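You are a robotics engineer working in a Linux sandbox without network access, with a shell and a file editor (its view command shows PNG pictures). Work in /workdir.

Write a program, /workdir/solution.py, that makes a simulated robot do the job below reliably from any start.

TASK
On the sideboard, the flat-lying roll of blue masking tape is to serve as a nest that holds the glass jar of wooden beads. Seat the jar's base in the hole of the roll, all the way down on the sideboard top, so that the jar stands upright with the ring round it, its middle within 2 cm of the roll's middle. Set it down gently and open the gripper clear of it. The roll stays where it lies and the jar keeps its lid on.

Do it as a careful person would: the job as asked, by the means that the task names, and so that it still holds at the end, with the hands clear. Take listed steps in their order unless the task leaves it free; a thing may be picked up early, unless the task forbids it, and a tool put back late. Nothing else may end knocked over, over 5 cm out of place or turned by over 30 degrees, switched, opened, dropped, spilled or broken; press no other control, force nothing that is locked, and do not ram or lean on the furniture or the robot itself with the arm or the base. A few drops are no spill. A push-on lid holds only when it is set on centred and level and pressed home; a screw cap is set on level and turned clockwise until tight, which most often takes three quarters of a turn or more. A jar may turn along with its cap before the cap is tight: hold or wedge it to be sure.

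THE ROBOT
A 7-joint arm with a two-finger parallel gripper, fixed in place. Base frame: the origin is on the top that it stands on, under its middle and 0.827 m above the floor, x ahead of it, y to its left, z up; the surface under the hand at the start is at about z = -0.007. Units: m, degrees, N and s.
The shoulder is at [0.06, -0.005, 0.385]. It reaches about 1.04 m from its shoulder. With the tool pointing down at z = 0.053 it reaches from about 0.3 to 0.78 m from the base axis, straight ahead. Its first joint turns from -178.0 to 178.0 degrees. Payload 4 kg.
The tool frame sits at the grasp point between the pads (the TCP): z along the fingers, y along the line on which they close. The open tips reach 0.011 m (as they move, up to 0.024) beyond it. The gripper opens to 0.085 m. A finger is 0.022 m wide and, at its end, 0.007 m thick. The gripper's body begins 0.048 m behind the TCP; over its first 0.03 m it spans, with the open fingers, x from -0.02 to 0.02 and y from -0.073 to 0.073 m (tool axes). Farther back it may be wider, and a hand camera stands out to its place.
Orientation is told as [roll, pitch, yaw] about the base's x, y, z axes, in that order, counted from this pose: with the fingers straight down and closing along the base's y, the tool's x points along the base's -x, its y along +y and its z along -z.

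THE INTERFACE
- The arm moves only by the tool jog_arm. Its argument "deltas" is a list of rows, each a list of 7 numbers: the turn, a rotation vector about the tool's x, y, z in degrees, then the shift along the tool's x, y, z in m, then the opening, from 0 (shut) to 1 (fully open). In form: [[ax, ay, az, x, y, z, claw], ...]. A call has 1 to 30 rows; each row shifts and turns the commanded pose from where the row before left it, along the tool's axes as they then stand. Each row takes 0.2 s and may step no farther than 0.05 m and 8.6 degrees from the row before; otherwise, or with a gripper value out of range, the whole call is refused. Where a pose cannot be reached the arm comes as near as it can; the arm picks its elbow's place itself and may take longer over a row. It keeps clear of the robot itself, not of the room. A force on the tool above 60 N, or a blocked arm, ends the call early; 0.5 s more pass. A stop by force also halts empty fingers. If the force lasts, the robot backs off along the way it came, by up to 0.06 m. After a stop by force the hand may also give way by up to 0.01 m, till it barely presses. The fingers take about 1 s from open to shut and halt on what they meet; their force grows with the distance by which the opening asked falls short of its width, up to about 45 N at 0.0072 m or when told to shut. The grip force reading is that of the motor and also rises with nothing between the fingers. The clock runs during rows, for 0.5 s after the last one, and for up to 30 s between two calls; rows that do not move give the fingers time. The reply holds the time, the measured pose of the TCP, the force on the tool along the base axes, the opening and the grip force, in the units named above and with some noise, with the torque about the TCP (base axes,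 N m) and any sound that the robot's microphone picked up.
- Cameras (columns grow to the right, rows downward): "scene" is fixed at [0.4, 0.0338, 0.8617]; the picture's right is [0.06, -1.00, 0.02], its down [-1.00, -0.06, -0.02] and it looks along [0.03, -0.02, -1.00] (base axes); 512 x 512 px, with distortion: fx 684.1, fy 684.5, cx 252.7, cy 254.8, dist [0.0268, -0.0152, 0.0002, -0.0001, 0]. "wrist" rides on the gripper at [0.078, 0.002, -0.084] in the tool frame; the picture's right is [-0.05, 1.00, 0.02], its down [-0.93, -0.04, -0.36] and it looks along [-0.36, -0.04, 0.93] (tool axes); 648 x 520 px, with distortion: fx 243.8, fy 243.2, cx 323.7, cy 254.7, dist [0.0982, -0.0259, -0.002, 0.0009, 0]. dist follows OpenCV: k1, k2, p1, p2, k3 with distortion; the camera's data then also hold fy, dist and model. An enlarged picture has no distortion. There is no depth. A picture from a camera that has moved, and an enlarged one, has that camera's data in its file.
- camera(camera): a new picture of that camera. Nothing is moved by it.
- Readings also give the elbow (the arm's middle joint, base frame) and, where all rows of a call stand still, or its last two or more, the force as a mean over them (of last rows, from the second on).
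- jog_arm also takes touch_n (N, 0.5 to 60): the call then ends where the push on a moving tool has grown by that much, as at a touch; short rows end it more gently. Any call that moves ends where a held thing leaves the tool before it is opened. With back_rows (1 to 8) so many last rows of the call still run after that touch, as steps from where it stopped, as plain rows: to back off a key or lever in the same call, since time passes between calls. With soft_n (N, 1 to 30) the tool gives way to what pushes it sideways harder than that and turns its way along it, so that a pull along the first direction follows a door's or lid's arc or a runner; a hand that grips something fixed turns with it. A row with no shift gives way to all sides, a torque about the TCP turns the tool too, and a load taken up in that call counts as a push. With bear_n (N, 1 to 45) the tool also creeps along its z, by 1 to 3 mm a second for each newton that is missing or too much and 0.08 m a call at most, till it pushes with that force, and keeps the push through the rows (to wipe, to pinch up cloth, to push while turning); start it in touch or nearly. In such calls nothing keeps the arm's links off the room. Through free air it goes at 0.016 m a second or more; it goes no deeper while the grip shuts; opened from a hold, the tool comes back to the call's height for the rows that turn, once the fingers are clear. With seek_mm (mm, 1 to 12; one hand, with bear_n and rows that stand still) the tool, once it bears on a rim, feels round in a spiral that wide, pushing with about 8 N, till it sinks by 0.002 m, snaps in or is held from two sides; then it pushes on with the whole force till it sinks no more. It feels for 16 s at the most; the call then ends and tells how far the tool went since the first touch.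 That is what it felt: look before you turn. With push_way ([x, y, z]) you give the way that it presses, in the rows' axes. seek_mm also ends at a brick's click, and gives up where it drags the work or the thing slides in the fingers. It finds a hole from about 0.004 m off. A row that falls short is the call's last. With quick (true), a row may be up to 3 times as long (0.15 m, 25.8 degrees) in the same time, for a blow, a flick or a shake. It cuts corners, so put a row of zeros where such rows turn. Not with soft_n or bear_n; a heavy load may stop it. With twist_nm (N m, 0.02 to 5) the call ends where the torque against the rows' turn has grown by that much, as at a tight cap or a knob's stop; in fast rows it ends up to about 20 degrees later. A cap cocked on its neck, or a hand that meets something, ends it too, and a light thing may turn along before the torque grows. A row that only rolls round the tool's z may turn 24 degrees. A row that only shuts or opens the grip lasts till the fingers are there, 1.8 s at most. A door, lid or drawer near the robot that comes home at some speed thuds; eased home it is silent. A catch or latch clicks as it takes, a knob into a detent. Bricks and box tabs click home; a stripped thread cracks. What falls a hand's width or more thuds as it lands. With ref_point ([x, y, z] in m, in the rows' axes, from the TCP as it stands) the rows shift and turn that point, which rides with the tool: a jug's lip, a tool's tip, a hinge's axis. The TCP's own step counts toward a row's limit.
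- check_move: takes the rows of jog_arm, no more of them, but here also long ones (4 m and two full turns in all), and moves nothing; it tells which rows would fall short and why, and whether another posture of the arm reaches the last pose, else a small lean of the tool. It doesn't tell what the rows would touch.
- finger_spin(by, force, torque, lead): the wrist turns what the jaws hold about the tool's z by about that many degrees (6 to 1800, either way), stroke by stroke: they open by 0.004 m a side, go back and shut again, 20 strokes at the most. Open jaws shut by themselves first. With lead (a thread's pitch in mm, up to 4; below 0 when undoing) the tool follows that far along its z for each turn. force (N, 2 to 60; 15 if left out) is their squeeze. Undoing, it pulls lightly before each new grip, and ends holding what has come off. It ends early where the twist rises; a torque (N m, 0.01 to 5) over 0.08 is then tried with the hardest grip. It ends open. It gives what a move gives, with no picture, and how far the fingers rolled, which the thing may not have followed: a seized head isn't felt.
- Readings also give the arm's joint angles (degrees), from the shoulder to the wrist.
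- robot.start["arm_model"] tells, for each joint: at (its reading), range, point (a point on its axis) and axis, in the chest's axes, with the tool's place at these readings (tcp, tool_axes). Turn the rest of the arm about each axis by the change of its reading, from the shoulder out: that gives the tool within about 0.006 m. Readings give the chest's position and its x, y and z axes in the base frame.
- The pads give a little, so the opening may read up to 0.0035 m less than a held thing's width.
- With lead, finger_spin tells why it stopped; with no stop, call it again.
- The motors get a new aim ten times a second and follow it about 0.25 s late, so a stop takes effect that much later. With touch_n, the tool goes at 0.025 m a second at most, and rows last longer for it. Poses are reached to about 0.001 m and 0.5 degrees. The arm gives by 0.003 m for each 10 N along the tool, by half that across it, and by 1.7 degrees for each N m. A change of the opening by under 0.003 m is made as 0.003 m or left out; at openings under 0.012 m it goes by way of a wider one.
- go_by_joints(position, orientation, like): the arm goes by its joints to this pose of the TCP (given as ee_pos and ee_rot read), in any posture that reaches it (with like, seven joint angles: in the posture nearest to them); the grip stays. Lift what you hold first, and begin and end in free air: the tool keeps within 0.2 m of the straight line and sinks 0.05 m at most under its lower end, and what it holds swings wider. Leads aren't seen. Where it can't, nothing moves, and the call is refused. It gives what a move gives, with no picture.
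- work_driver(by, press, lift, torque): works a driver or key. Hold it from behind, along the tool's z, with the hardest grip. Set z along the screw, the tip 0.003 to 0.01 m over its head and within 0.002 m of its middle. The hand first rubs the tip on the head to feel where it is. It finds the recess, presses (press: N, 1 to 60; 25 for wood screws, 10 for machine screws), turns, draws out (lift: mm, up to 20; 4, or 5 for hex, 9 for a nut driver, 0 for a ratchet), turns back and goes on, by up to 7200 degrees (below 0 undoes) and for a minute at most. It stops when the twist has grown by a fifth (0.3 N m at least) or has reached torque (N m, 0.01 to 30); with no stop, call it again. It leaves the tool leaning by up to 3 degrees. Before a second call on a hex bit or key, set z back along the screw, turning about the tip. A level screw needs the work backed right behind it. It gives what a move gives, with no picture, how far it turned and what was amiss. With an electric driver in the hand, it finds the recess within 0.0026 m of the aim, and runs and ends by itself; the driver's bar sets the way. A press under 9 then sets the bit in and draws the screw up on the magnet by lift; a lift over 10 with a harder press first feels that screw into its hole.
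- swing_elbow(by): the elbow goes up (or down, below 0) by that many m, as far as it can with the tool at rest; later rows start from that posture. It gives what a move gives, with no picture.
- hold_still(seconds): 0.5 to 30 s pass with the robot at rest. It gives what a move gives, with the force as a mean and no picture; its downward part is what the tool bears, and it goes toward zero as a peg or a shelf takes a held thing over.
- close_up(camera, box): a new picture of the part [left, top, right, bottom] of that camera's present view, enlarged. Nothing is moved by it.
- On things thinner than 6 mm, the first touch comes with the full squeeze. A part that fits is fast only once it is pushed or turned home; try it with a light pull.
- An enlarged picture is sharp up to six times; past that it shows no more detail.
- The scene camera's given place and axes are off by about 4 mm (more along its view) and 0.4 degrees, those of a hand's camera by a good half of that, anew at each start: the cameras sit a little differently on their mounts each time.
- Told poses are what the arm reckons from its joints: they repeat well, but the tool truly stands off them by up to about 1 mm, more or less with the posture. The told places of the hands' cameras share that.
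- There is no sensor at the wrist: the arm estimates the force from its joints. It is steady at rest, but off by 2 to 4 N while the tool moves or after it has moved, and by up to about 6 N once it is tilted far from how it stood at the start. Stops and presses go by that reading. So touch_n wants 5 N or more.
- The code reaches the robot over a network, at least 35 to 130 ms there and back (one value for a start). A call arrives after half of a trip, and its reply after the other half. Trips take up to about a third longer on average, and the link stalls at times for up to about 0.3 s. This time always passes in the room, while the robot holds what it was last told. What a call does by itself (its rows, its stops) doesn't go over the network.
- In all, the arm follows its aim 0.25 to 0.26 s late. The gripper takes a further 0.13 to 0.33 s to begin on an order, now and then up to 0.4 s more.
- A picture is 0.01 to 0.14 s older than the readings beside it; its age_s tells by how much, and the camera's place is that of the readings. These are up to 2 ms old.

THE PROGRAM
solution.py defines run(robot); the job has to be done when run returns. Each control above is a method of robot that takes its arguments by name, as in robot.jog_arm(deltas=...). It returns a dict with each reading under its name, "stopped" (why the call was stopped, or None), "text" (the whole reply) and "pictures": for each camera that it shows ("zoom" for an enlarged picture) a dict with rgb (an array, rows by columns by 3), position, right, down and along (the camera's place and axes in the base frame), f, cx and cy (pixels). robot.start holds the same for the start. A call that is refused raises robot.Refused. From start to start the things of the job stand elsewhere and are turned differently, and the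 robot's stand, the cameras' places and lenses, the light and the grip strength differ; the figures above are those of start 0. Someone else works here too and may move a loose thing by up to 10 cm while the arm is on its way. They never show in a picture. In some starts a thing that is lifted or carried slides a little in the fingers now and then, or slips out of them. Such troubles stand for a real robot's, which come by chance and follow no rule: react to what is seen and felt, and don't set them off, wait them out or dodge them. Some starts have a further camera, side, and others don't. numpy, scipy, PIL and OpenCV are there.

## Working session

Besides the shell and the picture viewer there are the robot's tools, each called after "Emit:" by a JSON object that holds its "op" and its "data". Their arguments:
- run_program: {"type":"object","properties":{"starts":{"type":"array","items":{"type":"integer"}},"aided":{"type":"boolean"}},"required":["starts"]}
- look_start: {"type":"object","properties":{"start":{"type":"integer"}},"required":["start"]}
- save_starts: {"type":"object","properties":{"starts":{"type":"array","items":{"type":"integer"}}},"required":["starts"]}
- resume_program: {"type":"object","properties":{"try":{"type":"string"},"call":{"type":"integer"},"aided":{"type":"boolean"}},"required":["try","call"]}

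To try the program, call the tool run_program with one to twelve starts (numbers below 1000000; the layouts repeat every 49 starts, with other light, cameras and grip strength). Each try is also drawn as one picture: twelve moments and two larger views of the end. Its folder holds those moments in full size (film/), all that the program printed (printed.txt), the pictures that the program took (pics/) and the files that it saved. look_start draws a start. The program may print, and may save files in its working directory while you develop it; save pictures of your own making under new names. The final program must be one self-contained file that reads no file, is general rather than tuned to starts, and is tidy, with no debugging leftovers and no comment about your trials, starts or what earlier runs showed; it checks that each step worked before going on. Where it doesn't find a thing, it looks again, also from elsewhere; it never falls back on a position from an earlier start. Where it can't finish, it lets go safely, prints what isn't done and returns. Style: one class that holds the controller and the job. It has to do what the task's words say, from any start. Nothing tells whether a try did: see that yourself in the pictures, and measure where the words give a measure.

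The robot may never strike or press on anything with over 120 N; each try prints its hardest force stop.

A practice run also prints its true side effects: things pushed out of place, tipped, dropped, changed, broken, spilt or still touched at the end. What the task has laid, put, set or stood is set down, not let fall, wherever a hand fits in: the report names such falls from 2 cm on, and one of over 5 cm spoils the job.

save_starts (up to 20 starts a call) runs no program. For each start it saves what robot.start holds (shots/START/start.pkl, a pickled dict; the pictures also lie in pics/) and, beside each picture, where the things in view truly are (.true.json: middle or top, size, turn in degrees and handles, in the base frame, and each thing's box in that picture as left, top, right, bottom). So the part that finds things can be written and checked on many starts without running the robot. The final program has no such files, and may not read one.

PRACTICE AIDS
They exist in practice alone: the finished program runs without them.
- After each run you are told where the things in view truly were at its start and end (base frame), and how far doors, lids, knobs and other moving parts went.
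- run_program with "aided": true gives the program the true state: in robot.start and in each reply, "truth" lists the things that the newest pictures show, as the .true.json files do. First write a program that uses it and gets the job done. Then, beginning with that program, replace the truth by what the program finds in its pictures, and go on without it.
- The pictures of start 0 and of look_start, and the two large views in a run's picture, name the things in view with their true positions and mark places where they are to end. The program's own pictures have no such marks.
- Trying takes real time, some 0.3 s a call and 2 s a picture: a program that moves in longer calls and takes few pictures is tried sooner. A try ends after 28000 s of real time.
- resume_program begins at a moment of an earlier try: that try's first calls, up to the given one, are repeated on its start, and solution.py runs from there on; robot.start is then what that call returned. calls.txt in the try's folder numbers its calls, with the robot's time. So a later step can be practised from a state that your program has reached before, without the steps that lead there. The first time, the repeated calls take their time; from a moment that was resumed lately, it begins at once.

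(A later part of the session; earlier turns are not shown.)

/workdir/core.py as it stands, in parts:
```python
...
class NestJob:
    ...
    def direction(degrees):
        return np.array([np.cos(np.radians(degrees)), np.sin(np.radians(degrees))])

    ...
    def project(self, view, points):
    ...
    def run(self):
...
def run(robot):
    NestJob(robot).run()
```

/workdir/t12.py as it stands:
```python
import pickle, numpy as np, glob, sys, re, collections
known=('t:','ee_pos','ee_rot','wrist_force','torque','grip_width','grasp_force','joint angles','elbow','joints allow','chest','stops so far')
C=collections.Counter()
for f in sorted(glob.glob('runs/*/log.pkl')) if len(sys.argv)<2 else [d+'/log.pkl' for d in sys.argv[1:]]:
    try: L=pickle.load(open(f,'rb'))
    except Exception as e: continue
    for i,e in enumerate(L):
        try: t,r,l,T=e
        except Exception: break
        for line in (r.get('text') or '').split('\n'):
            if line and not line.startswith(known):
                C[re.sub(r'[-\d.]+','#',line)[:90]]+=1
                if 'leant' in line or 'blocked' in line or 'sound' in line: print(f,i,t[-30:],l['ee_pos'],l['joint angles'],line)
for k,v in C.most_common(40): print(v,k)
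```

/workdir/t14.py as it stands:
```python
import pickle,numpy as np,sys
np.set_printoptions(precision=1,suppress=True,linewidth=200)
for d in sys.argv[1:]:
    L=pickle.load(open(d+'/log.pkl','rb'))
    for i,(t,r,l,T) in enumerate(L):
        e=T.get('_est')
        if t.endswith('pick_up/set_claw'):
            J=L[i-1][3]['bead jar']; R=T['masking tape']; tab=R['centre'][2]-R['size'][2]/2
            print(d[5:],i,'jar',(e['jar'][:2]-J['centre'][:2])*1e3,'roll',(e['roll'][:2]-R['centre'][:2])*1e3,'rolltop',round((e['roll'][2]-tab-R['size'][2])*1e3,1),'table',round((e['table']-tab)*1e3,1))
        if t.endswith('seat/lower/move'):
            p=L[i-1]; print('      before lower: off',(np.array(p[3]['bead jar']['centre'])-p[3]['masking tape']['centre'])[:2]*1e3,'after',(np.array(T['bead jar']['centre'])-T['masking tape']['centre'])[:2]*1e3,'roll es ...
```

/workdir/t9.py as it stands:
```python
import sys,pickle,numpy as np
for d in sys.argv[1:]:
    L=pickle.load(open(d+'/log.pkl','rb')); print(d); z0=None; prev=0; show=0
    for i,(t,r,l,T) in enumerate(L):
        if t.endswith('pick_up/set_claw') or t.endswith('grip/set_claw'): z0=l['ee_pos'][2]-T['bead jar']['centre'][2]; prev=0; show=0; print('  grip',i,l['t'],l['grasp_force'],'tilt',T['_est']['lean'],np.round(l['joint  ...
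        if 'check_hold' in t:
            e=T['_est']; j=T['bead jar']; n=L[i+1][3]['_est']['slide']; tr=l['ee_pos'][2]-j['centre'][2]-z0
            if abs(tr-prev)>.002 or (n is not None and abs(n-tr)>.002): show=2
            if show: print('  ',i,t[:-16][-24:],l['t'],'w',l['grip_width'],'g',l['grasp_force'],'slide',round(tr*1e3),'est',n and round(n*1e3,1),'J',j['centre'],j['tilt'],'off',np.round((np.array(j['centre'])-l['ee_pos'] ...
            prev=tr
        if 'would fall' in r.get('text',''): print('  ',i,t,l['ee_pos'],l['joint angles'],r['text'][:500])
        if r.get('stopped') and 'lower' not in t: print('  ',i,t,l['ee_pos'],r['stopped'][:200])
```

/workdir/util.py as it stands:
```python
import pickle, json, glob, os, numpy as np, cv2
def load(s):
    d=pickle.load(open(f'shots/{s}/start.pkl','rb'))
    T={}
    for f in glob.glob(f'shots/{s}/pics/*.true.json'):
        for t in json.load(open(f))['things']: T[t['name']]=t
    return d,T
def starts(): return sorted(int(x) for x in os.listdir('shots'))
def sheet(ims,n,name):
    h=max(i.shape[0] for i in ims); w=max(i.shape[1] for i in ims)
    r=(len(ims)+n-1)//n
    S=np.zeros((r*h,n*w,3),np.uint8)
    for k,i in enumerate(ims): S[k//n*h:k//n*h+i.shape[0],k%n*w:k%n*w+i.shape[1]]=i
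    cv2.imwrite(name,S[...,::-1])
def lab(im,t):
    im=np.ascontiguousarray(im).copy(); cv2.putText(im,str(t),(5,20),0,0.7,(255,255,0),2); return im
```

Emit:
{"op": "run_program", "data": {"starts": [72,75,175,227,276,299,59], "aided": true}}

```text
start 72: the program ran to its end; ended at 97 s after 73 calls; force stops 0; side effects: none; picture: runs/023_start72/film.png
truly, at the start (base frame, m): bead jar middle [0.408, 0.149, 0.052], turned 27.0 degrees; sideboard top top [0.115, -0.057, -0.008], turned -174.0 degrees; lid middle [0.408, 0.149, 0.113], turned 27.0 degrees; notions chest top right drawer middle [0.629, -0.099, 0.144], slid to 0.0 (shut 0.0, open 0.114); notions chest middle right drawer middle [0.629, -0.099, 0.082], slid to 0.0 (shut 0.0, open 0.114); small bowl middle [0.432, -0.081, 0.035], turned -76.0 degrees; masking tape middle [0.635, 0.056, 0.005], turned -84.0 degrees; kitchen scale tare button middle [0.355, -0.006, 0.012], slid to -0.0 (shut 0.0, open 0.002); notions chest middle [0.692, -0.099, 0.089], turned -84.0 degrees; notions chest top left drawer middle [0.753, -0.086, 0.144], slid to 0.0 (shut 0.0, open 0.114); kitchen scale middle [0.431, -0.079, 0.002], turned -166.0 degrees; notions chest bottom right drawer middle [0.629, -0.099, 0.02], slid to 0.0 (shut 0.0, open 0.114); notions chest middle left drawer middle [0.753, -0.086, 0.082], slid to 0.0 (shut 0.0, open 0.114); notions chest bottom left drawer middle [0.753, -0.086, 0.02], slid to 0.0 (shut 0.0, open 0.114)
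truly, at the end (base frame, m): bead jar middle [0.635, 0.057, 0.052], turned 10.0 degrees; sideboard top top [0.115, -0.057, -0.008], turned -174.0 degrees; lid middle [0.635, 0.057, 0.113], turned 10.0 degrees; notions chest top right drawer middle [0.629, -0.099, 0.144], slid to 0.0 (shut 0.0, open 0.114); notions chest top left drawer middle [0.753, -0.086, 0.144], slid to 0.0 (shut 0.0, open 0.114); notions chest middle right drawer middle [0.629, -0.099, 0.082], slid to 0.0 (shut 0.0, open 0.114); notions chest middle [0.692, -0.099, 0.089], turned -84.0 degrees; masking tape middle [0.635, 0.056, 0.005], turned -84.0 degrees; notions chest middle left drawer middle [0.753, -0.086, 0.082], slid to 0.0 (shut 0.0, open 0.114); notions chest bottom right drawer middle [0.629, -0.099, 0.02], slid to 0.0 (shut 0.0, open 0.114); notions chest bottom left drawer middle [0.753, -0.086, 0.02], slid to 0.0 (shut 0.0, open 0.114); small bowl middle [0.432, -0.081, 0.035], turned -76.0 degrees; kitchen scale middle [0.431, -0.079, 0.002], turned -166.0 degrees; kitchen scale tare button middle [0.355, -0.006, 0.012], slid to -0.0 (shut 0.0, open 0.002)
truly, parts that move: notions chest top right drawer slides from 0 (shut) to 114 (open) mm: 0 at the start, 0 to 0 on the way, 0 at the end; notions chest middle right drawer slides from 0 (shut) to 114 (open) mm: 0 at the start, 0 to 0 on the way, 0 at the end; kitchen scale tare button slides from 0 (shut) to 2 (open) mm: -0 at the start, -0 to -0 on the way, -0 at the end; notions chest top left drawer slides from 0 (shut) to 114 (open) mm: 0 at the start, 0 to 0 on the way, 0 at the end; notions chest bottom right drawer slides from 0 (shut) to 114 (open) mm: 0 at the start, 0 to 0 on the way, 0 at the end; notions chest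 middle left drawer slides from 0 (shut) to 114 (open) mm: 0 at the start, 0 to 0 on the way, 0 at the end; notions chest bottom left drawer slides from 0 (shut) to 114 (open) mm: 0 at the start, 0 to 0 on the way, 0 at the end; top sideboard drawer slides from 0 (shut) to 319 (open) mm: 0 at the start, 0 to 0 on the way, 0 at the end
Done: the jar stands in the roll, 1 mm off its middle.

start 75: the program ran to its end; ended at 104 s after 74 calls; force stops 0; side effects: none; picture: runs/023_start75/film.png
truly, at the start (base frame, m): bead jar middle [0.296, 0.076, 0.043], turned 84.0 degrees; sideboard top top [0.142, -0.067, -0.009], turned 174.0 degrees; small bowl middle [0.37, -0.112, 0.028], turned -99.0 degrees; kitchen scale middle [0.37, -0.11, -0.001], turned 171.0 degrees; kitchen scale tare button middle [0.332, -0.025, 0.008], slid to -0.0 (shut 0.0, open 0.002); notions chest top right drawer middle [0.573, -0.155, 0.125], slid to 0.0 (shut 0.0, open 0.101); notions chest middle right drawer middle [0.573, -0.155, 0.07], slid to 0.0 (shut 0.0, open 0.101); lid middle [0.296, 0.076, 0.098], turned 84.0 degrees; woven sample cloth middle [0.134, -0.049, -0.009], its own corners [[0.262, 0.078, -0.009], [0.041, 0.102, -0.009], [0.009, -0.172, -0.009], [0.23, -0.197, -0.009]], 100% lying open; notions chest bottom right drawer middle [0.573, -0.155, 0.015], slid to 0.0 (shut 0.0, open 0.101); notions chest middle [0.621, -0.184, 0.077], turned -115.0 degrees; masking tape middle [0.51, 0.041, 0.002], turned -96.0 degrees; notions chest middle left drawer middle [0.674, -0.203, 0.07], slid to 0.0 (shut 0.0, open 0.101); notions chest bottom left drawer middle [0.674, -0.203, 0.015], slid to 0.0 (shut 0.0, open 0.101); top sideboard drawer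 middle [0.148, -0.007, -0.166], slid to 0.0 (shut 0.0, open 0.284)
truly, at the end (base frame, m): bead jar middle [0.51, 0.041, 0.043], turned 86.0 degrees; sideboard top top [0.142, -0.067, -0.009], turned 174.0 degrees; lid middle [0.51, 0.041, 0.098], turned 86.0 degrees; notions chest top right drawer middle [0.573, -0.155, 0.125], slid to 0.0 (shut 0.0, open 0.101); masking tape middle [0.51, 0.041, 0.002], turned -96.0 degrees; notions chest middle right drawer middle [0.573, -0.155, 0.07], slid to 0.0 (shut 0.0, open 0.101); kitchen scale tare button middle [0.332, -0.025, 0.008], slid to -0.0 (shut 0.0, open 0.002); small bowl middle [0.37, -0.112, 0.028], turned -99.0 degrees; notions chest middle [0.621, -0.184, 0.077], turned -115.0 degrees; notions chest top left drawer middle [0.674, -0.202, 0.125], slid to 0.0 (shut 0.0, open 0.101); notions chest bottom right drawer middle [0.573, -0.155, 0.015], slid to 0.0 (shut 0.0, open 0.101); kitchen scale middle [0.37, -0.11, -0.001], turned 171.0 degrees; notions chest middle left drawer middle [0.674, -0.203, 0.07], slid to 0.0 (shut 0.0, open 0.101); notions chest bottom left drawer middle [0.674, -0.203, 0.015], slid to 0.0 (shut 0.0, open 0.101)
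truly, parts that move: kitchen scale tare button slides from 0 (shut) to 2 (open) mm: -0 at the start, -0 to -0 on the way, -0 at the end; notions chest top right drawer slides from 0 (shut) to 101 (open) mm: 0 at the start, 0 to 0 on the way, 0 at the end; notions chest middle right drawer slides from 0 (shut) to 101 (open) mm: 0 at the start, 0 to 0 on the way, 0 at the end; notions chest bottom right drawer slides from 0 (shut) to 101 (open) mm: 0 at the start, 0 to 0 on the way, 0 at the end; notions chest middle left drawer slides from 0 (shut) to 101 (open) mm: 0 at the start, 0 to 0 on the way, 0 at the end; notions chest bottom left drawer slides from 0 (shut) to 101 (open) mm: 0 at the start, 0 to 0 on the way, 0 at the end; top sideboard drawer slides from 0 (shut) to 284 (open) mm: 0 at the start, 0 to 0 on the way, 0 at the end; notions chest top left drawer slides from 0 (shut) to 101 (open) mm: 0 at the start, 0 to 0 on the way, 0 at the end
Done: the jar stands in the roll, 1 mm off its middle.

start 175: the program ran to its end; ended at 105 s after 75 calls; force stops 0; side effects: none; picture: runs/023_start175/film.png
truly, at the start (base frame, m): bead jar middle [0.349, 0.035, 0.053], turned 55.0 degrees; sideboard top top [0.108, -0.101, -0.001], turned 174.0 degrees; masking tape middle [0.585, -0.061, 0.011], turned -96.0 degrees; notions chest top left drawer middle [0.654, -0.211, 0.136], slid to 0.0 (shut 0.0, open 0.102); notions chest middle left drawer middle [0.654, -0.211, 0.08], slid to 0.0 (shut 0.0, open 0.102); notions chest bottom left drawer middle [0.654, -0.211, 0.024], slid to 0.0 (shut 0.0, open 0.102); notions chest middle [0.599, -0.225, 0.087], turned -81.0 degrees; notions chest top right drawer middle [0.543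, -0.227, 0.136], slid to 0.0 (shut 0.0, open 0.102); notions chest middle right drawer middle [0.543, -0.227, 0.08], slid to 0.0 (shut 0.0, open 0.102); notions chest bottom right drawer middle [0.543, -0.227, 0.024], slid to 0.0 (shut 0.0, open 0.102); lid middle [0.349, 0.035, 0.108], turned 55.0 degrees; small bowl middle [0.338, -0.238, 0.037], turned -96.0 degrees; kitchen scale tare button middle [0.295, -0.152, 0.017], slid to -0.0 (shut 0.0, open 0.002); kitchen scale middle [0.338, -0.236, 0.008], turned 174.0 degrees
truly, at the end (base frame, m): bead jar middle [0.585, -0.06, 0.053], turned 42.0 degrees; sideboard top top [0.108, -0.101, -0.001], turned 174.0 degrees; lid middle [0.585, -0.06, 0.108], turned 42.0 degrees; notions chest top left drawer middle [0.654, -0.211, 0.136], slid to 0.0 (shut 0.0, open 0.102); notions chest top right drawer middle [0.543, -0.227, 0.136], slid to 0.0 (shut 0.0, open 0.102); masking tape middle [0.585, -0.061, 0.011], turned -96.0 degrees; notions chest middle left drawer middle [0.654, -0.211, 0.08], slid to 0.0 (shut 0.0, open 0.102); notions chest middle [0.599, -0.225, 0.087], turned -81.0 degrees; notions chest middle right drawer middle [0.543, -0.227, 0.08], slid to 0.0 (shut 0.0, open 0.102); notions chest bottom left drawer middle [0.654, -0.211, 0.024], slid to 0.0 (shut 0.0, open 0.102); notions chest bottom right drawer middle [0.543, -0.227, 0.024], slid to 0.0 (shut 0.0, open 0.102); small bowl middle [0.338, -0.238, 0.037], turned -96.0 degrees; kitchen scale tare button middle [0.295, -0.152, 0.017], slid to -0.0 (shut 0.0, open 0.002); kitchen scale middle [0.338, -0.236, 0.008], turned 174.0 degrees
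truly, parts that move: notions chest top left drawer slides from 0 (shut) to 102 (open) mm: 0 at the start, 0 to 0 on the way, 0 at the end; notions chest middle left drawer slides from 0 (shut) to 102 (open) mm: 0 at the start, 0 to 0 on the way, 0 at the end; notions chest bottom left drawer slides from 0 (shut) to 102 (open) mm: 0 at the start, 0 to 0 on the way, 0 at the end; notions chest top right drawer slides from 0 (shut) to 102 (open) mm: 0 at the start, 0 to 0 on the way, 0 at the end; notions chest middle right drawer slides from 0 (shut) to 102 (open) mm: 0 at the start, 0 to 0 on the way, 0 at the end; notions chest bottom right drawer slides from 0 (shut) to 102 (open) mm: 0 at the start, 0 to 0 on the way, 0 at the end; kitchen scale tare button slides from 0 (shut) to 2 (open) mm: -0 at the start, -0 to -0 on the way, -0 at the end; top sideboard drawer slides from 0 (shut) to 286 (open) mm: 0 at the start, 0 to 0 on the way, 0 at the end
Done: the jar stands in the roll, 1 mm off its middle.

start 227: the program ran to its end; ended at 253 s after 171 calls; force stops 0; side effects: none; picture: runs/023_start227/film.png
truly, at the start (base frame, m): bead jar middle [0.097, 0.268, 0.059], turned 38.0 degrees; small bowl middle [0.312, 0.223, 0.042], turned -50.0 degrees; kitchen scale middle [0.311, 0.224, 0.009], turned -140.0 degrees; notions chest top right drawer middle [0.481, 0.341, 0.152], slid to 0.0 (shut 0.0, open 0.115); notions chest middle right drawer middle [0.481, 0.341, 0.089], slid to 0.0 (shut 0.0, open 0.115); kitchen scale tare button middle [0.21, 0.256, 0.019], slid to -0.0 (shut 0.0, open 0.002); lid middle [0.097, 0.268, 0.121], turned 38.0 degrees; notions chest bottom right drawer middle [0.481, 0.341, 0.027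], slid to 0.0 (shut 0.0, open 0.115); notions chest middle [0.527, 0.385, 0.097], turned -41.0 degrees; woven sample cloth middle [0.064, 0.053, 0.0], its own corners [[0.033, 0.253, 0.0], [-0.136, 0.067, 0.0], [0.096, -0.144, 0.0], [0.264, 0.042, 0.0]], 100% lying open; notions chest top left drawer middle [0.564, 0.436, 0.152], slid to 0.0 (shut 0.0, open 0.115); notions chest middle left drawer middle [0.564, 0.436, 0.089], slid to 0.0 (shut 0.0, open 0.115); masking tape middle [0.37, 0.46, 0.012], turned -42.0 degrees
truly, at the end (base frame, m): bead jar middle [0.371, 0.461, 0.059], turned 62.0 degrees; lid middle [0.371, 0.461, 0.121], turned 62.0 degrees; notions chest top right drawer middle [0.481, 0.341, 0.152], slid to 0.0 (shut 0.0, open 0.115); notions chest top left drawer middle [0.564, 0.436, 0.152], slid to 0.0 (shut 0.0, open 0.115); notions chest middle right drawer middle [0.481, 0.341, 0.089], slid to 0.0 (shut 0.0, open 0.115); masking tape middle [0.37, 0.46, 0.012], turned -42.0 degrees; notions chest middle [0.527, 0.385, 0.097], turned -41.0 degrees; notions chest middle left drawer middle [0.564, 0.436, 0.089], slid to 0.0 (shut 0.0, open 0.115); notions chest bottom right drawer middle [0.481, 0.341, 0.027], slid to 0.0 (shut 0.0, open 0.115); notions chest bottom left drawer middle [0.564, 0.436, 0.027], slid to 0.0 (shut 0.0, open 0.115); small bowl middle [0.312, 0.223, 0.042], turned -50.0 degrees; kitchen scale tare button middle [0.21, 0.256, 0.019], slid to -0.0 (shut 0.0, open 0.002); kitchen scale middle [0.311, 0.224, 0.009], turned -140.0 degrees
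truly, parts that move: notions chest top right drawer slides from 0 (shut) to 115 (open) mm: 0 at the start, 0 to 0 on the way, 0 at the end; notions chest middle right drawer slides from 0 (shut) to 115 (open) mm: 0 at the start, 0 to 0 on the way, 0 at the end; kitchen scale tare button slides from 0 (shut) to 2 (open) mm: -0 at the start, -0 to -0 on the way, -0 at the end; notions chest bottom right drawer slides from 0 (shut) to 115 (open) mm: 0 at the start, 0 to 0 on the way, 0 at the end; notions chest top left drawer slides from 0 (shut) to 115 (open) mm: 0 at the start, 0 to 0 on the way, 0 at the end; notions chest middle left drawer slides from 0 (shut) to 115 (open) mm: 0 at the start, 0 to 0 on the way, 0 at the end; notions chest bottom left drawer slides from 0 (shut) to 115 (open) mm: 0 at the start, 0 to 0 on the way, 0 at the end; top sideboard drawer slides from 0 (shut) to 321 (open) mm: 0 at the start, 0 to 0 on the way, 0 at the end
Setback: the jar has slipped in the fingers.
Setback: the jar has slipped in the fingers.
Done: the jar stands in the roll, 2 mm off its middle.

start 276: the program ran to its end; ended at 113 s after 75 calls; force stops 0; side effects: none; picture: runs/023_start276/film.png
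truly, at the start (base frame, m): bead jar middle [0.097, 0.268, 0.059], turned 38.0 degrees; small bowl middle [0.312, 0.223, 0.042], turned -50.0 degrees; kitchen scale middle [0.311, 0.224, 0.009], turned -140.0 degrees; notions chest top right drawer middle [0.481, 0.341, 0.152], slid to 0.0 (shut 0.0, open 0.115); notions chest middle right drawer middle [0.481, 0.341, 0.089], slid to 0.0 (shut 0.0, open 0.115); kitchen scale tare button middle [0.21, 0.256, 0.019], slid to -0.0 (shut 0.0, open 0.002); lid middle [0.097, 0.268, 0.121], turned 38.0 degrees; notions chest bottom right drawer middle [0.481, 0.341, 0.027], slid to 0.0 (shut 0.0, open 0.115); notions chest middle [0.527, 0.385, 0.097], turned -41.0 degrees; woven sample cloth middle [0.064, 0.053, 0.0], its own corners [[0.033, 0.253, 0.0], [-0.136, 0.067, 0.0], [0.096, -0.144, 0.0], [0.264, 0.042, 0.0]], 100% lying open; notions chest top left drawer middle [0.564, 0.436, 0.152], slid to 0.0 (shut 0.0, open 0.115); notions chest middle left drawer middle [0.564, 0.436, 0.089], slid to 0.0 (shut 0.0, open 0.115); masking tape middle [0.37, 0.46, 0.012], turned -42.0 degrees; notions chest bottom left drawer middle [0.564, 0.436, 0.027], slid to 0.0 (shut 0.0, open 0.115)
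truly, at the end (base frame, m): bead jar middle [0.37, 0.46, 0.059], turned 57.0 degrees; lid middle [0.37, 0.46, 0.121], turned 57.0 degrees; notions chest top right drawer middle [0.481, 0.341, 0.152], slid to 0.0 (shut 0.0, open 0.115); notions chest top left drawer middle [0.564, 0.436, 0.152], slid to 0.0 (shut 0.0, open 0.115); notions chest middle right drawer middle [0.481, 0.341, 0.089], slid to 0.0 (shut 0.0, open 0.115); masking tape middle [0.37, 0.46, 0.012], turned -42.0 degrees; notions chest middle [0.527, 0.385, 0.097], turned -41.0 degrees; notions chest middle left drawer middle [0.564, 0.436, 0.089], slid to 0.0 (shut 0.0, open 0.115); notions chest bottom right drawer middle [0.481, 0.341, 0.027], slid to 0.0 (shut 0.0, open 0.115); notions chest bottom left drawer middle [0.564, 0.436, 0.027], slid to 0.0 (shut 0.0, open 0.115); small bowl middle [0.312, 0.223, 0.042], turned -50.0 degrees; kitchen scale tare button middle [0.21, 0.256, 0.019], slid to -0.0 (shut 0.0, open 0.002); kitchen scale middle [0.311, 0.224, 0.009], turned -140.0 degrees
truly, parts that move: notions chest top right drawer slides from 0 (shut) to 115 (open) mm: 0 at the start, 0 to 0 on the way, 0 at the end; notions chest middle right drawer slides from 0 (shut) to 115 (open) mm: 0 at the start, 0 to 0 on the way, 0 at the end; kitchen scale tare button slides from 0 (shut) to 2 (open) mm: -0 at the start, -0 to -0 on the way, -0 at the end; notions chest bottom right drawer slides from 0 (shut) to 115 (open) mm: 0 at the start, 0 to 0 on the way, 0 at the end; notions chest top left drawer slides from 0 (shut) to 115 (open) mm: 0 at the start, 0 to 0 on the way, 0 at the end; notions chest middle left drawer slides from 0 (shut) to 115 (open) mm: 0 at the start, 0 to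 0 on the way, 0 at the end; notions chest bottom left drawer slides from 0 (shut) to 115 (open) mm: 0 at the start, 0 to 0 on the way, 0 at the end; top sideboard drawer slides from 0 (shut) to 321 (open) mm: 0 at the start, 0 to 0 on the way, 0 at the end
Done: the jar stands in the roll, 1 mm off its middle.

start 299: the program ran to its end; ended at 105 s after 78 calls; force stops 0; side effects: none; picture: runs/023_start299/film.png
truly, at the start (base frame, m): bead jar middle [0.415, 0.085, 0.047], turned -72.0 degrees; sideboard top top [0.117, -0.037, -0.008], turned 175.0 degrees; masking tape middle [0.694, -0.028, 0.004], turned -95.0 degrees; notions chest top right drawer middle [0.574, -0.165, 0.131], slid to 0.0 (shut 0.0, open 0.105); notions chest middle right drawer middle [0.574, -0.165, 0.074], slid to 0.0 (shut 0.0, open 0.105); notions chest top left drawer middle [0.689, -0.175, 0.131], slid to 0.0 (shut 0.0, open 0.105); notions chest middle [0.631, -0.176, 0.081], turned -95.0 degrees; notions chest middle left drawer middle [0.689, -0.175, 0.074], slid to 0.0 (shut 0.0, open 0.105); notions chest bottom right drawer middle [0.574, -0.165, 0.017], slid to 0.0 (shut 0.0, open 0.105); lid middle [0.415, 0.085, 0.103], turned -72.0 degrees; notions chest bottom left drawer middle [0.689, -0.175, 0.017], slid to 0.0 (shut 0.0, open 0.105); kitchen scale tare button middle [0.371, -0.023, 0.01], slid to -0.0 (shut 0.0, open 0.002); small bowl middle [0.392, -0.119, 0.031], turned -110.0 degrees; kitchen scale middle [0.393, -0.118, 0.0], turned 160.0 degrees
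truly, at the end (base frame, m): bead jar middle [0.695, -0.027, 0.047], turned -87.0 degrees; sideboard top top [0.117, -0.037, -0.008], turned 175.0 degrees; lid middle [0.695, -0.027, 0.103], turned -87.0 degrees; notions chest top left drawer middle [0.689, -0.175, 0.131], slid to 0.0 (shut 0.0, open 0.105); notions chest top right drawer middle [0.574, -0.165, 0.131], slid to 0.0 (shut 0.0, open 0.105); notions chest middle left drawer middle [0.689, -0.175, 0.074], slid to 0.0 (shut 0.0, open 0.105); notions chest middle [0.631, -0.176, 0.081], turned -95.0 degrees; masking tape middle [0.694, -0.028, 0.004], turned -95.0 degrees; notions chest middle right drawer middle [0.574, -0.165, 0.074], slid to 0.0 (shut 0.0, open 0.105); notions chest bottom left drawer middle [0.689, -0.175, 0.017], slid to 0.0 (shut 0.0, open 0.105); notions chest bottom right drawer middle [0.574, -0.165, 0.017], slid to 0.0 (shut 0.0, open 0.105); small bowl middle [0.392, -0.119, 0.031], turned -110.0 degrees; kitchen scale tare button middle [0.371, -0.023, 0.01], slid to -0.0 (shut 0.0, open 0.002); kitchen scale middle [0.393, -0.118, 0.0], turned 160.0 degrees
truly, parts that move: notions chest top right drawer slides from 0 (shut) to 105 (open) mm: 0 at the start, 0 to 0 on the way, 0 at the end; notions chest middle right drawer slides from 0 (shut) to 105 (open) mm: 0 at the start, 0 to 0 on the way, 0 at the end; notions chest top left drawer slides from 0 (shut) to 105 (open) mm: 0 at the start, 0 to 0 on the way, 0 at the end; notions chest middle left drawer slides from 0 (shut) to 105 (open) mm: 0 at the start, 0 to 0 on the way, 0 at the end; notions chest bottom right drawer slides from 0 (shut) to 105 (open) mm: 0 at the start, 0 to 0 on the way, 0 at the end; notions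 chest bottom left drawer slides from 0 (shut) to 105 (open) mm: 0 at the start, 0 to 0 on the way, 0 at the end; kitchen scale tare button slides from 0 (shut) to 2 (open) mm: -0 at the start, -0 to -0 on the way, -0 at the end; top sideboard drawer slides from 0 (shut) to 293 (open) mm: 0 at the start, 0 to 0 on the way, 0 at the end
Done: the jar stands in the roll, 1 mm off its middle.

start 59: the program ran to its end; ended at 100 s after 72 calls; force stops 0; side effects: none; picture: runs/023_start59/film.png
truly, at the start (base frame, m): bead jar middle [0.621, 0.11, 0.057], turned 55.0 degrees; lid middle [0.621, 0.11, 0.118], turned 55.0 degrees; notions chest top right drawer middle [0.667, -0.161, 0.149], slid to 0.0 (shut 0.0, open 0.113); masking tape middle [0.707, -0.008, 0.011], turned -88.0 degrees; notions chest middle right drawer middle [0.667, -0.161, 0.087], slid to 0.0 (shut 0.0, open 0.113); kitchen scale tare button middle [0.37, -0.072, 0.018], slid to -0.0 (shut 0.0, open 0.002); small bowl middle [0.417, -0.168, 0.04], turned -96.0 degrees; notions chest middle [0.73, -0.165, 0.095], turned -88.0 degrees; notions chest top left drawer middle [0.792, -0.156, 0.149], slid to 0.0 (shut 0.0, open 0.113); notions chest bottom right drawer middle [0.667, -0.161, 0.025], slid to 0.0 (shut 0.0, open 0.113); kitchen scale middle [0.417, -0.166, 0.007], turned 174.0 degrees; notions chest middle left drawer middle [0.792, -0.156, 0.087], slid to 0.0 (shut 0.0, open 0.113); notions chest bottom left drawer middle [0.792, -0.156, 0.025], slid to 0.0 (shut 0.0, open 0.113)
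truly, at the end (base frame, m): bead jar middle [0.71, -0.007, 0.057], turned 44.0 degrees; lid middle [0.71, -0.007, 0.118], turned 44.0 degrees; notions chest top right drawer middle [0.667, -0.161, 0.149], slid to 0.0 (shut 0.0, open 0.113); notions chest top left drawer middle [0.792, -0.156, 0.149], slid to 0.0 (shut 0.0, open 0.113); notions chest middle right drawer middle [0.667, -0.161, 0.087], slid to 0.0 (shut 0.0, open 0.113); notions chest middle [0.73, -0.165, 0.095], turned -88.0 degrees; masking tape middle [0.707, -0.008, 0.011], turned -88.0 degrees; notions chest middle left drawer middle [0.792, -0.156, 0.087], slid to 0.0 (shut 0.0, open 0.113); notions chest bottom right drawer middle [0.667, -0.161, 0.025], slid to 0.0 (shut 0.0, open 0.113); notions chest bottom left drawer middle [0.792, -0.156, 0.025], slid to 0.0 (shut 0.0, open 0.113); small bowl middle [0.417, -0.168, 0.04], turned -96.0 degrees; kitchen scale tare button middle [0.37, -0.072, 0.018], slid to -0.0 (shut 0.0, open 0.002); kitchen scale middle [0.417, -0.166, 0.007], turned 174.0 degrees
truly, parts that move: notions chest top right drawer slides from 0 (shut) to 113 (open) mm: 0 at the start, 0 to 0 on the way, 0 at the end; notions chest middle right drawer slides from 0 (shut) to 113 (open) mm: 0 at the start, 0 to 0 on the way, 0 at the end; kitchen scale tare button slides from 0 (shut) to 2 (open) mm: -0 at the start, -0 to -0 on the way, -0 at the end; notions chest top left drawer slides from 0 (shut) to 113 (open) mm: 0 at the start, 0 to 0 on the way, 0 at the end; notions chest bottom right drawer slides from 0 (shut) to 113 (open) mm: 0 at the start, 0 to 0 on the way, 0 at the end; notions chest middle left drawer slides from 0 (shut) to 113 (open) mm: 0 at the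 start, 0 to 0 on the way, 0 at the end; notions chest bottom left drawer slides from 0 (shut) to 113 (open) mm: 0 at the start, 0 to 0 on the way, 0 at the end; left sideboard door turns from 0 (shut) to 108 (open) degrees: 0 at the start, 0 to 0 on the way, 0 at the end
Done: the jar stands in the roll, 3 mm off its middle.
```

```bash
cd /workdir && python t12.py runs/018_* && python t9.py runs/018_* && python t14.py runs/018_*
```

```text
Traceback (most recent call last):
  File "/workdir/t9.py", line 3, in <module>
    L=pickle.load(open(d+'/log.pkl','rb')); print(d); z0=None; prev=0; show=0
                  ~~~~^^^^^^^^^^^^^^^^^^^
FileNotFoundError: [Errno 2] No such file or directory: 'runs/018_*/log.pkl'
```

```bash
cd /workdir && python t12.py runs/023_* && python t9.py runs/023_* && python t14.py runs/023_* && OMP_NUM_THREADS=1 python t15.py core runs/023_*
```

```text
277 taken
18 every row is in reach
18 mean force: [#, #, #]
9 stopped in row #: the force on the tool changed by as much as was asked; the commanded pos
runs/023_start175
  grip 33 62.5 45.0 tilt 72.0 [  70   81    9  114 -128  -56   -7]
runs/023_start227
  grip 34 68.2 73.2 tilt 72.0 [ 100   84  -25   88 -132  -96  -11]
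   39 pt/seat/carry/keep_aloft 70.4 w 0.0724 g 64.5 slide 23 est 23.1 J [0.096, 0.269, 0.075] 0 off [ 1.7 -1. ]
   41 attempt/stand_down/lower 73.0 w 0.0724 g 74.1 slide 23 est None J [0.097, 0.268, 0.059] 0 off [ 2.4 -1.9]
  grip 81 138.1 72.6 tilt 72.0 [ 100   84  -25   87 -132  -96  -11]
   86 pt/seat/carry/keep_aloft 140.9 w 0.072 g 72.6 slide 36 est 36.6 J [0.097, 0.268, 0.06] 1 off [ 3.7 -2.7]
   88 attempt/stand_down/lower 142.3 w 0.072 g 72.5 slide 36 est None J [0.097, 0.268, 0.06] 1 off [ 3.7 -2.7]
  grip 128 206.9 73.7 tilt 72.0 [ 100   84  -26   88 -132  -96  -12]
runs/023_start276
  grip 34 69.9 43.0 tilt 72.0 [ 100   84  -26   88 -132  -96  -11]
runs/023_start299
  grip 35 59.1 55.1 tilt 72.0 [  68   81   10  105 -123  -60    0]
runs/023_start59
  grip 32 56.6 85.9 tilt 72.0 [  47   83   10   73 -116  -71   27]
runs/023_start72
  grip 33 54.8 71.6 tilt 72.0 [  76   80   10  104 -122  -61    2]
runs/023_start75
  grip 34 62.4 33.7 tilt 72.0 [  75   82    5  107 -141  -62   -1]
023_start175 33 jar [-0.2  1.2] roll [-0.   1.1] rolltop -3.3 table -3.1
      before lower: off [0. 1.] after [0. 1.] roll est [-0.   1.1] F [2.3, -0.3, 1.1] stop True tilt 0
023_start227 34 jar [-0.2  0.6] roll [0.  0.2] rolltop -1.3 table -1.5
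023_start227 81 jar [-0.3  0.2] roll [0.1 0.2] rolltop -1.6 table -0.9
023_start227 128 jar [0.1 0.8] roll [0.1 0.3] rolltop -0.6 table -0.9
      before lower: off [1. 0.] after [1. 1.] roll est [0.1 0.3] F [2.5, -0.6, -4.8] stop True tilt 0
023_start276 34 jar [0.9 0.3] roll [ 1.3 -0.2] rolltop -1.4 table -1.7
      before lower: off [-1.  0.] after [0. 0.] roll est [ 1.3 -0.2] F [-0.5, 1.2, 2.2] stop True tilt 0
023_start299 35 jar [1.2 1. ] roll [1.3 0.5] rolltop -3.0 table -2.8
      before lower: off [1. 1.] after [1. 1.] roll est [1.3 0.5] F [0.0, 5.8, -4.3] stop True tilt 0
023_start59 32 jar [1.1 0.5] roll [ 0.8 -0. ] rolltop -1.7 table -1.2
      before lower: off [3. 0.] after [3. 1.] roll est [ 0.8 -0. ] F [1.6, -1.2, 0.3] stop True tilt 0
023_start72 33 jar [-1.   0.9] roll [-0.4  1.4] rolltop -1.3 table 0.3
      before lower: off [0. 0.] after [0. 1.] roll est [-0.4  1.4] F [-0.5, 1.9, 3.6] stop True tilt 0
023_start75 34 jar [0.3 0.5] roll [-0.1  0. ] rolltop -4.2 table -3.9
      before lower: off [1. 0.] after [0. 0.] roll est [-0.1  0. ] F [2.6, 1.7, 1.0] stop True tilt 0
023_start175 find [0.9  0.91 0.91] check_jar [1.9 1.8 1.8 2.1 2.1 2.2] hold max 0.4 share min 0.75 blue [0.89 0.72] w [0.3] low [-0.2] glimpse 0.54 dz -0.8
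023_start227 find [0.92 0.93 0.93] check_jar [1.9 1.1 0.2 0.7 2.  1.9 1.7 0.8 0.7 0.3 1.8 1.8 1.6 1.1 0.1 0.3 1.9 2.1] hold max 1.3 share min 0.50 blue [0.66 0.51] w [-0.7  0.1 -1.1] low [-0.1  1.4  0.5] glimpse 0.53 dz -0.4
023_start276 find [0.91 0.93 0.94] check_jar [0.3 0.3 2.  1.8 0.5 0.2] hold max 0.8 share min 0.53 blue [0.82 0.68] w [-1.] low [0.2] glimpse 0.52 dz -0.8
023_start299 find [0.8  0.86 0.87] check_jar [2.8 2.2 2.2 2.3 2.6 2.4] hold max 0.9 share min 0.86 blue [0.83 0.66] w [-0.2] low [-0.1] glimpse 0.47 dz 0.5
023_start59  find [0.87 0.87 0.88] check_jar [1.  2.3 3.2 2.8 2.4 1.3] hold max 1.4 share min 0.77 blue [0.66 0.49] w [1.6] low [0.] glimpse 0.51 dz -2.0
023_start72  find [0.84 0.85 0.86] check_jar [1.  1.1 1.2 1.5 3.1 2.7] hold max 1.1 share min 0.43 blue [0.44 0.38] w [-0.9] low [-0.] glimpse 0.44 dz -0.1
023_start75  find [0.95 0.95 0.95] check_jar [1.9 1.4 1.9 2.  1.9 1.7] hold max 0.5 share min 0.93 blue [1.14 1.  ] w [-0.8] low [0.1] glimpse 0.47 dz -0.5
```

```bash
cd /workdir && cat > t18.py <<'E'
import pickle,numpy as np,sys,importlib,io,contextlib,cv2
from multiprocessing import Pool
from util import sheet,lab
class Rep:
    class Refused(Exception): pass
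    def __init__(s,L): s.start=L[0][1]; s.it=iter(L[1:])
    def __getattr__(s,n): return lambda **k: next(s.it)[1]
def one(d):
    M=importlib.import_module('core' if d[5:8]>='023' else 'core_side1')
    L=pickle.load(open(d+'/log.pkl','rb')); out=[]; rng=np.random.default_rng(0)
    class J(M.NestJob):
        def trace(s,*a,**k):
            s.r=super().trace(*a,**k); return s.r
        def sight_lid(s,v,m,dp):
            fs=[]
            if dp<.01:
                for _ in range(6):
                    o=np.append(s.direction(rng.uniform(0,360))*rng.uniform(.015,.1),0); super().sight_lid(v,m+o,dp); fs.append(s.r[1])
            r=super().sight_lid(v,m,dp); c,sh=s.r
            px=s.project(v,np.c_[c[:2]+c[3]*s.direction(np.arange(0,360,10)).T,np.full(36,c[2])]); im=v['rgb'].copy()
            for p in px: cv2.circle(im,tuple(np.round(p).astype(int)),1,(255,0,0),-1)
            out.append((sh,dp,fs,lab(im,f'{d[5:]} {sh:.2f} {dp}'))); return r
    with contextlib.redirect_stdout(io.StringIO()): J(Rep(L)).run()
    return out
if __name__=='__main__':
    with Pool(4) as p: R=p.map(one,sys.argv[1:])
    A=sum(R,[]); F=np.concatenate([a[2] for a in A]); print('false',np.percentile(F,[50,90,99,100]))
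    print('true',np.sort([a[0] for a in A])[:20].round(2))
    sheet([a[3] for a in sorted([min(r,key=lambda a:a[0]) for r in R],key=lambda a:a[0])[:4]],2,'pics/a.png')
E
OMP_NUM_THREADS=1 python t18.py runs/023_* runs/015_start34 runs/014_start9
```

```text
false [0.19166667 0.75       0.98333333 1.        ]
true [0.43 0.5  0.52 0.52 0.52 0.53 0.56 0.57 0.57 0.57 0.57 0.58 0.58 0.59
 0.59 0.59 0.59 0.61 0.61 0.61]
```

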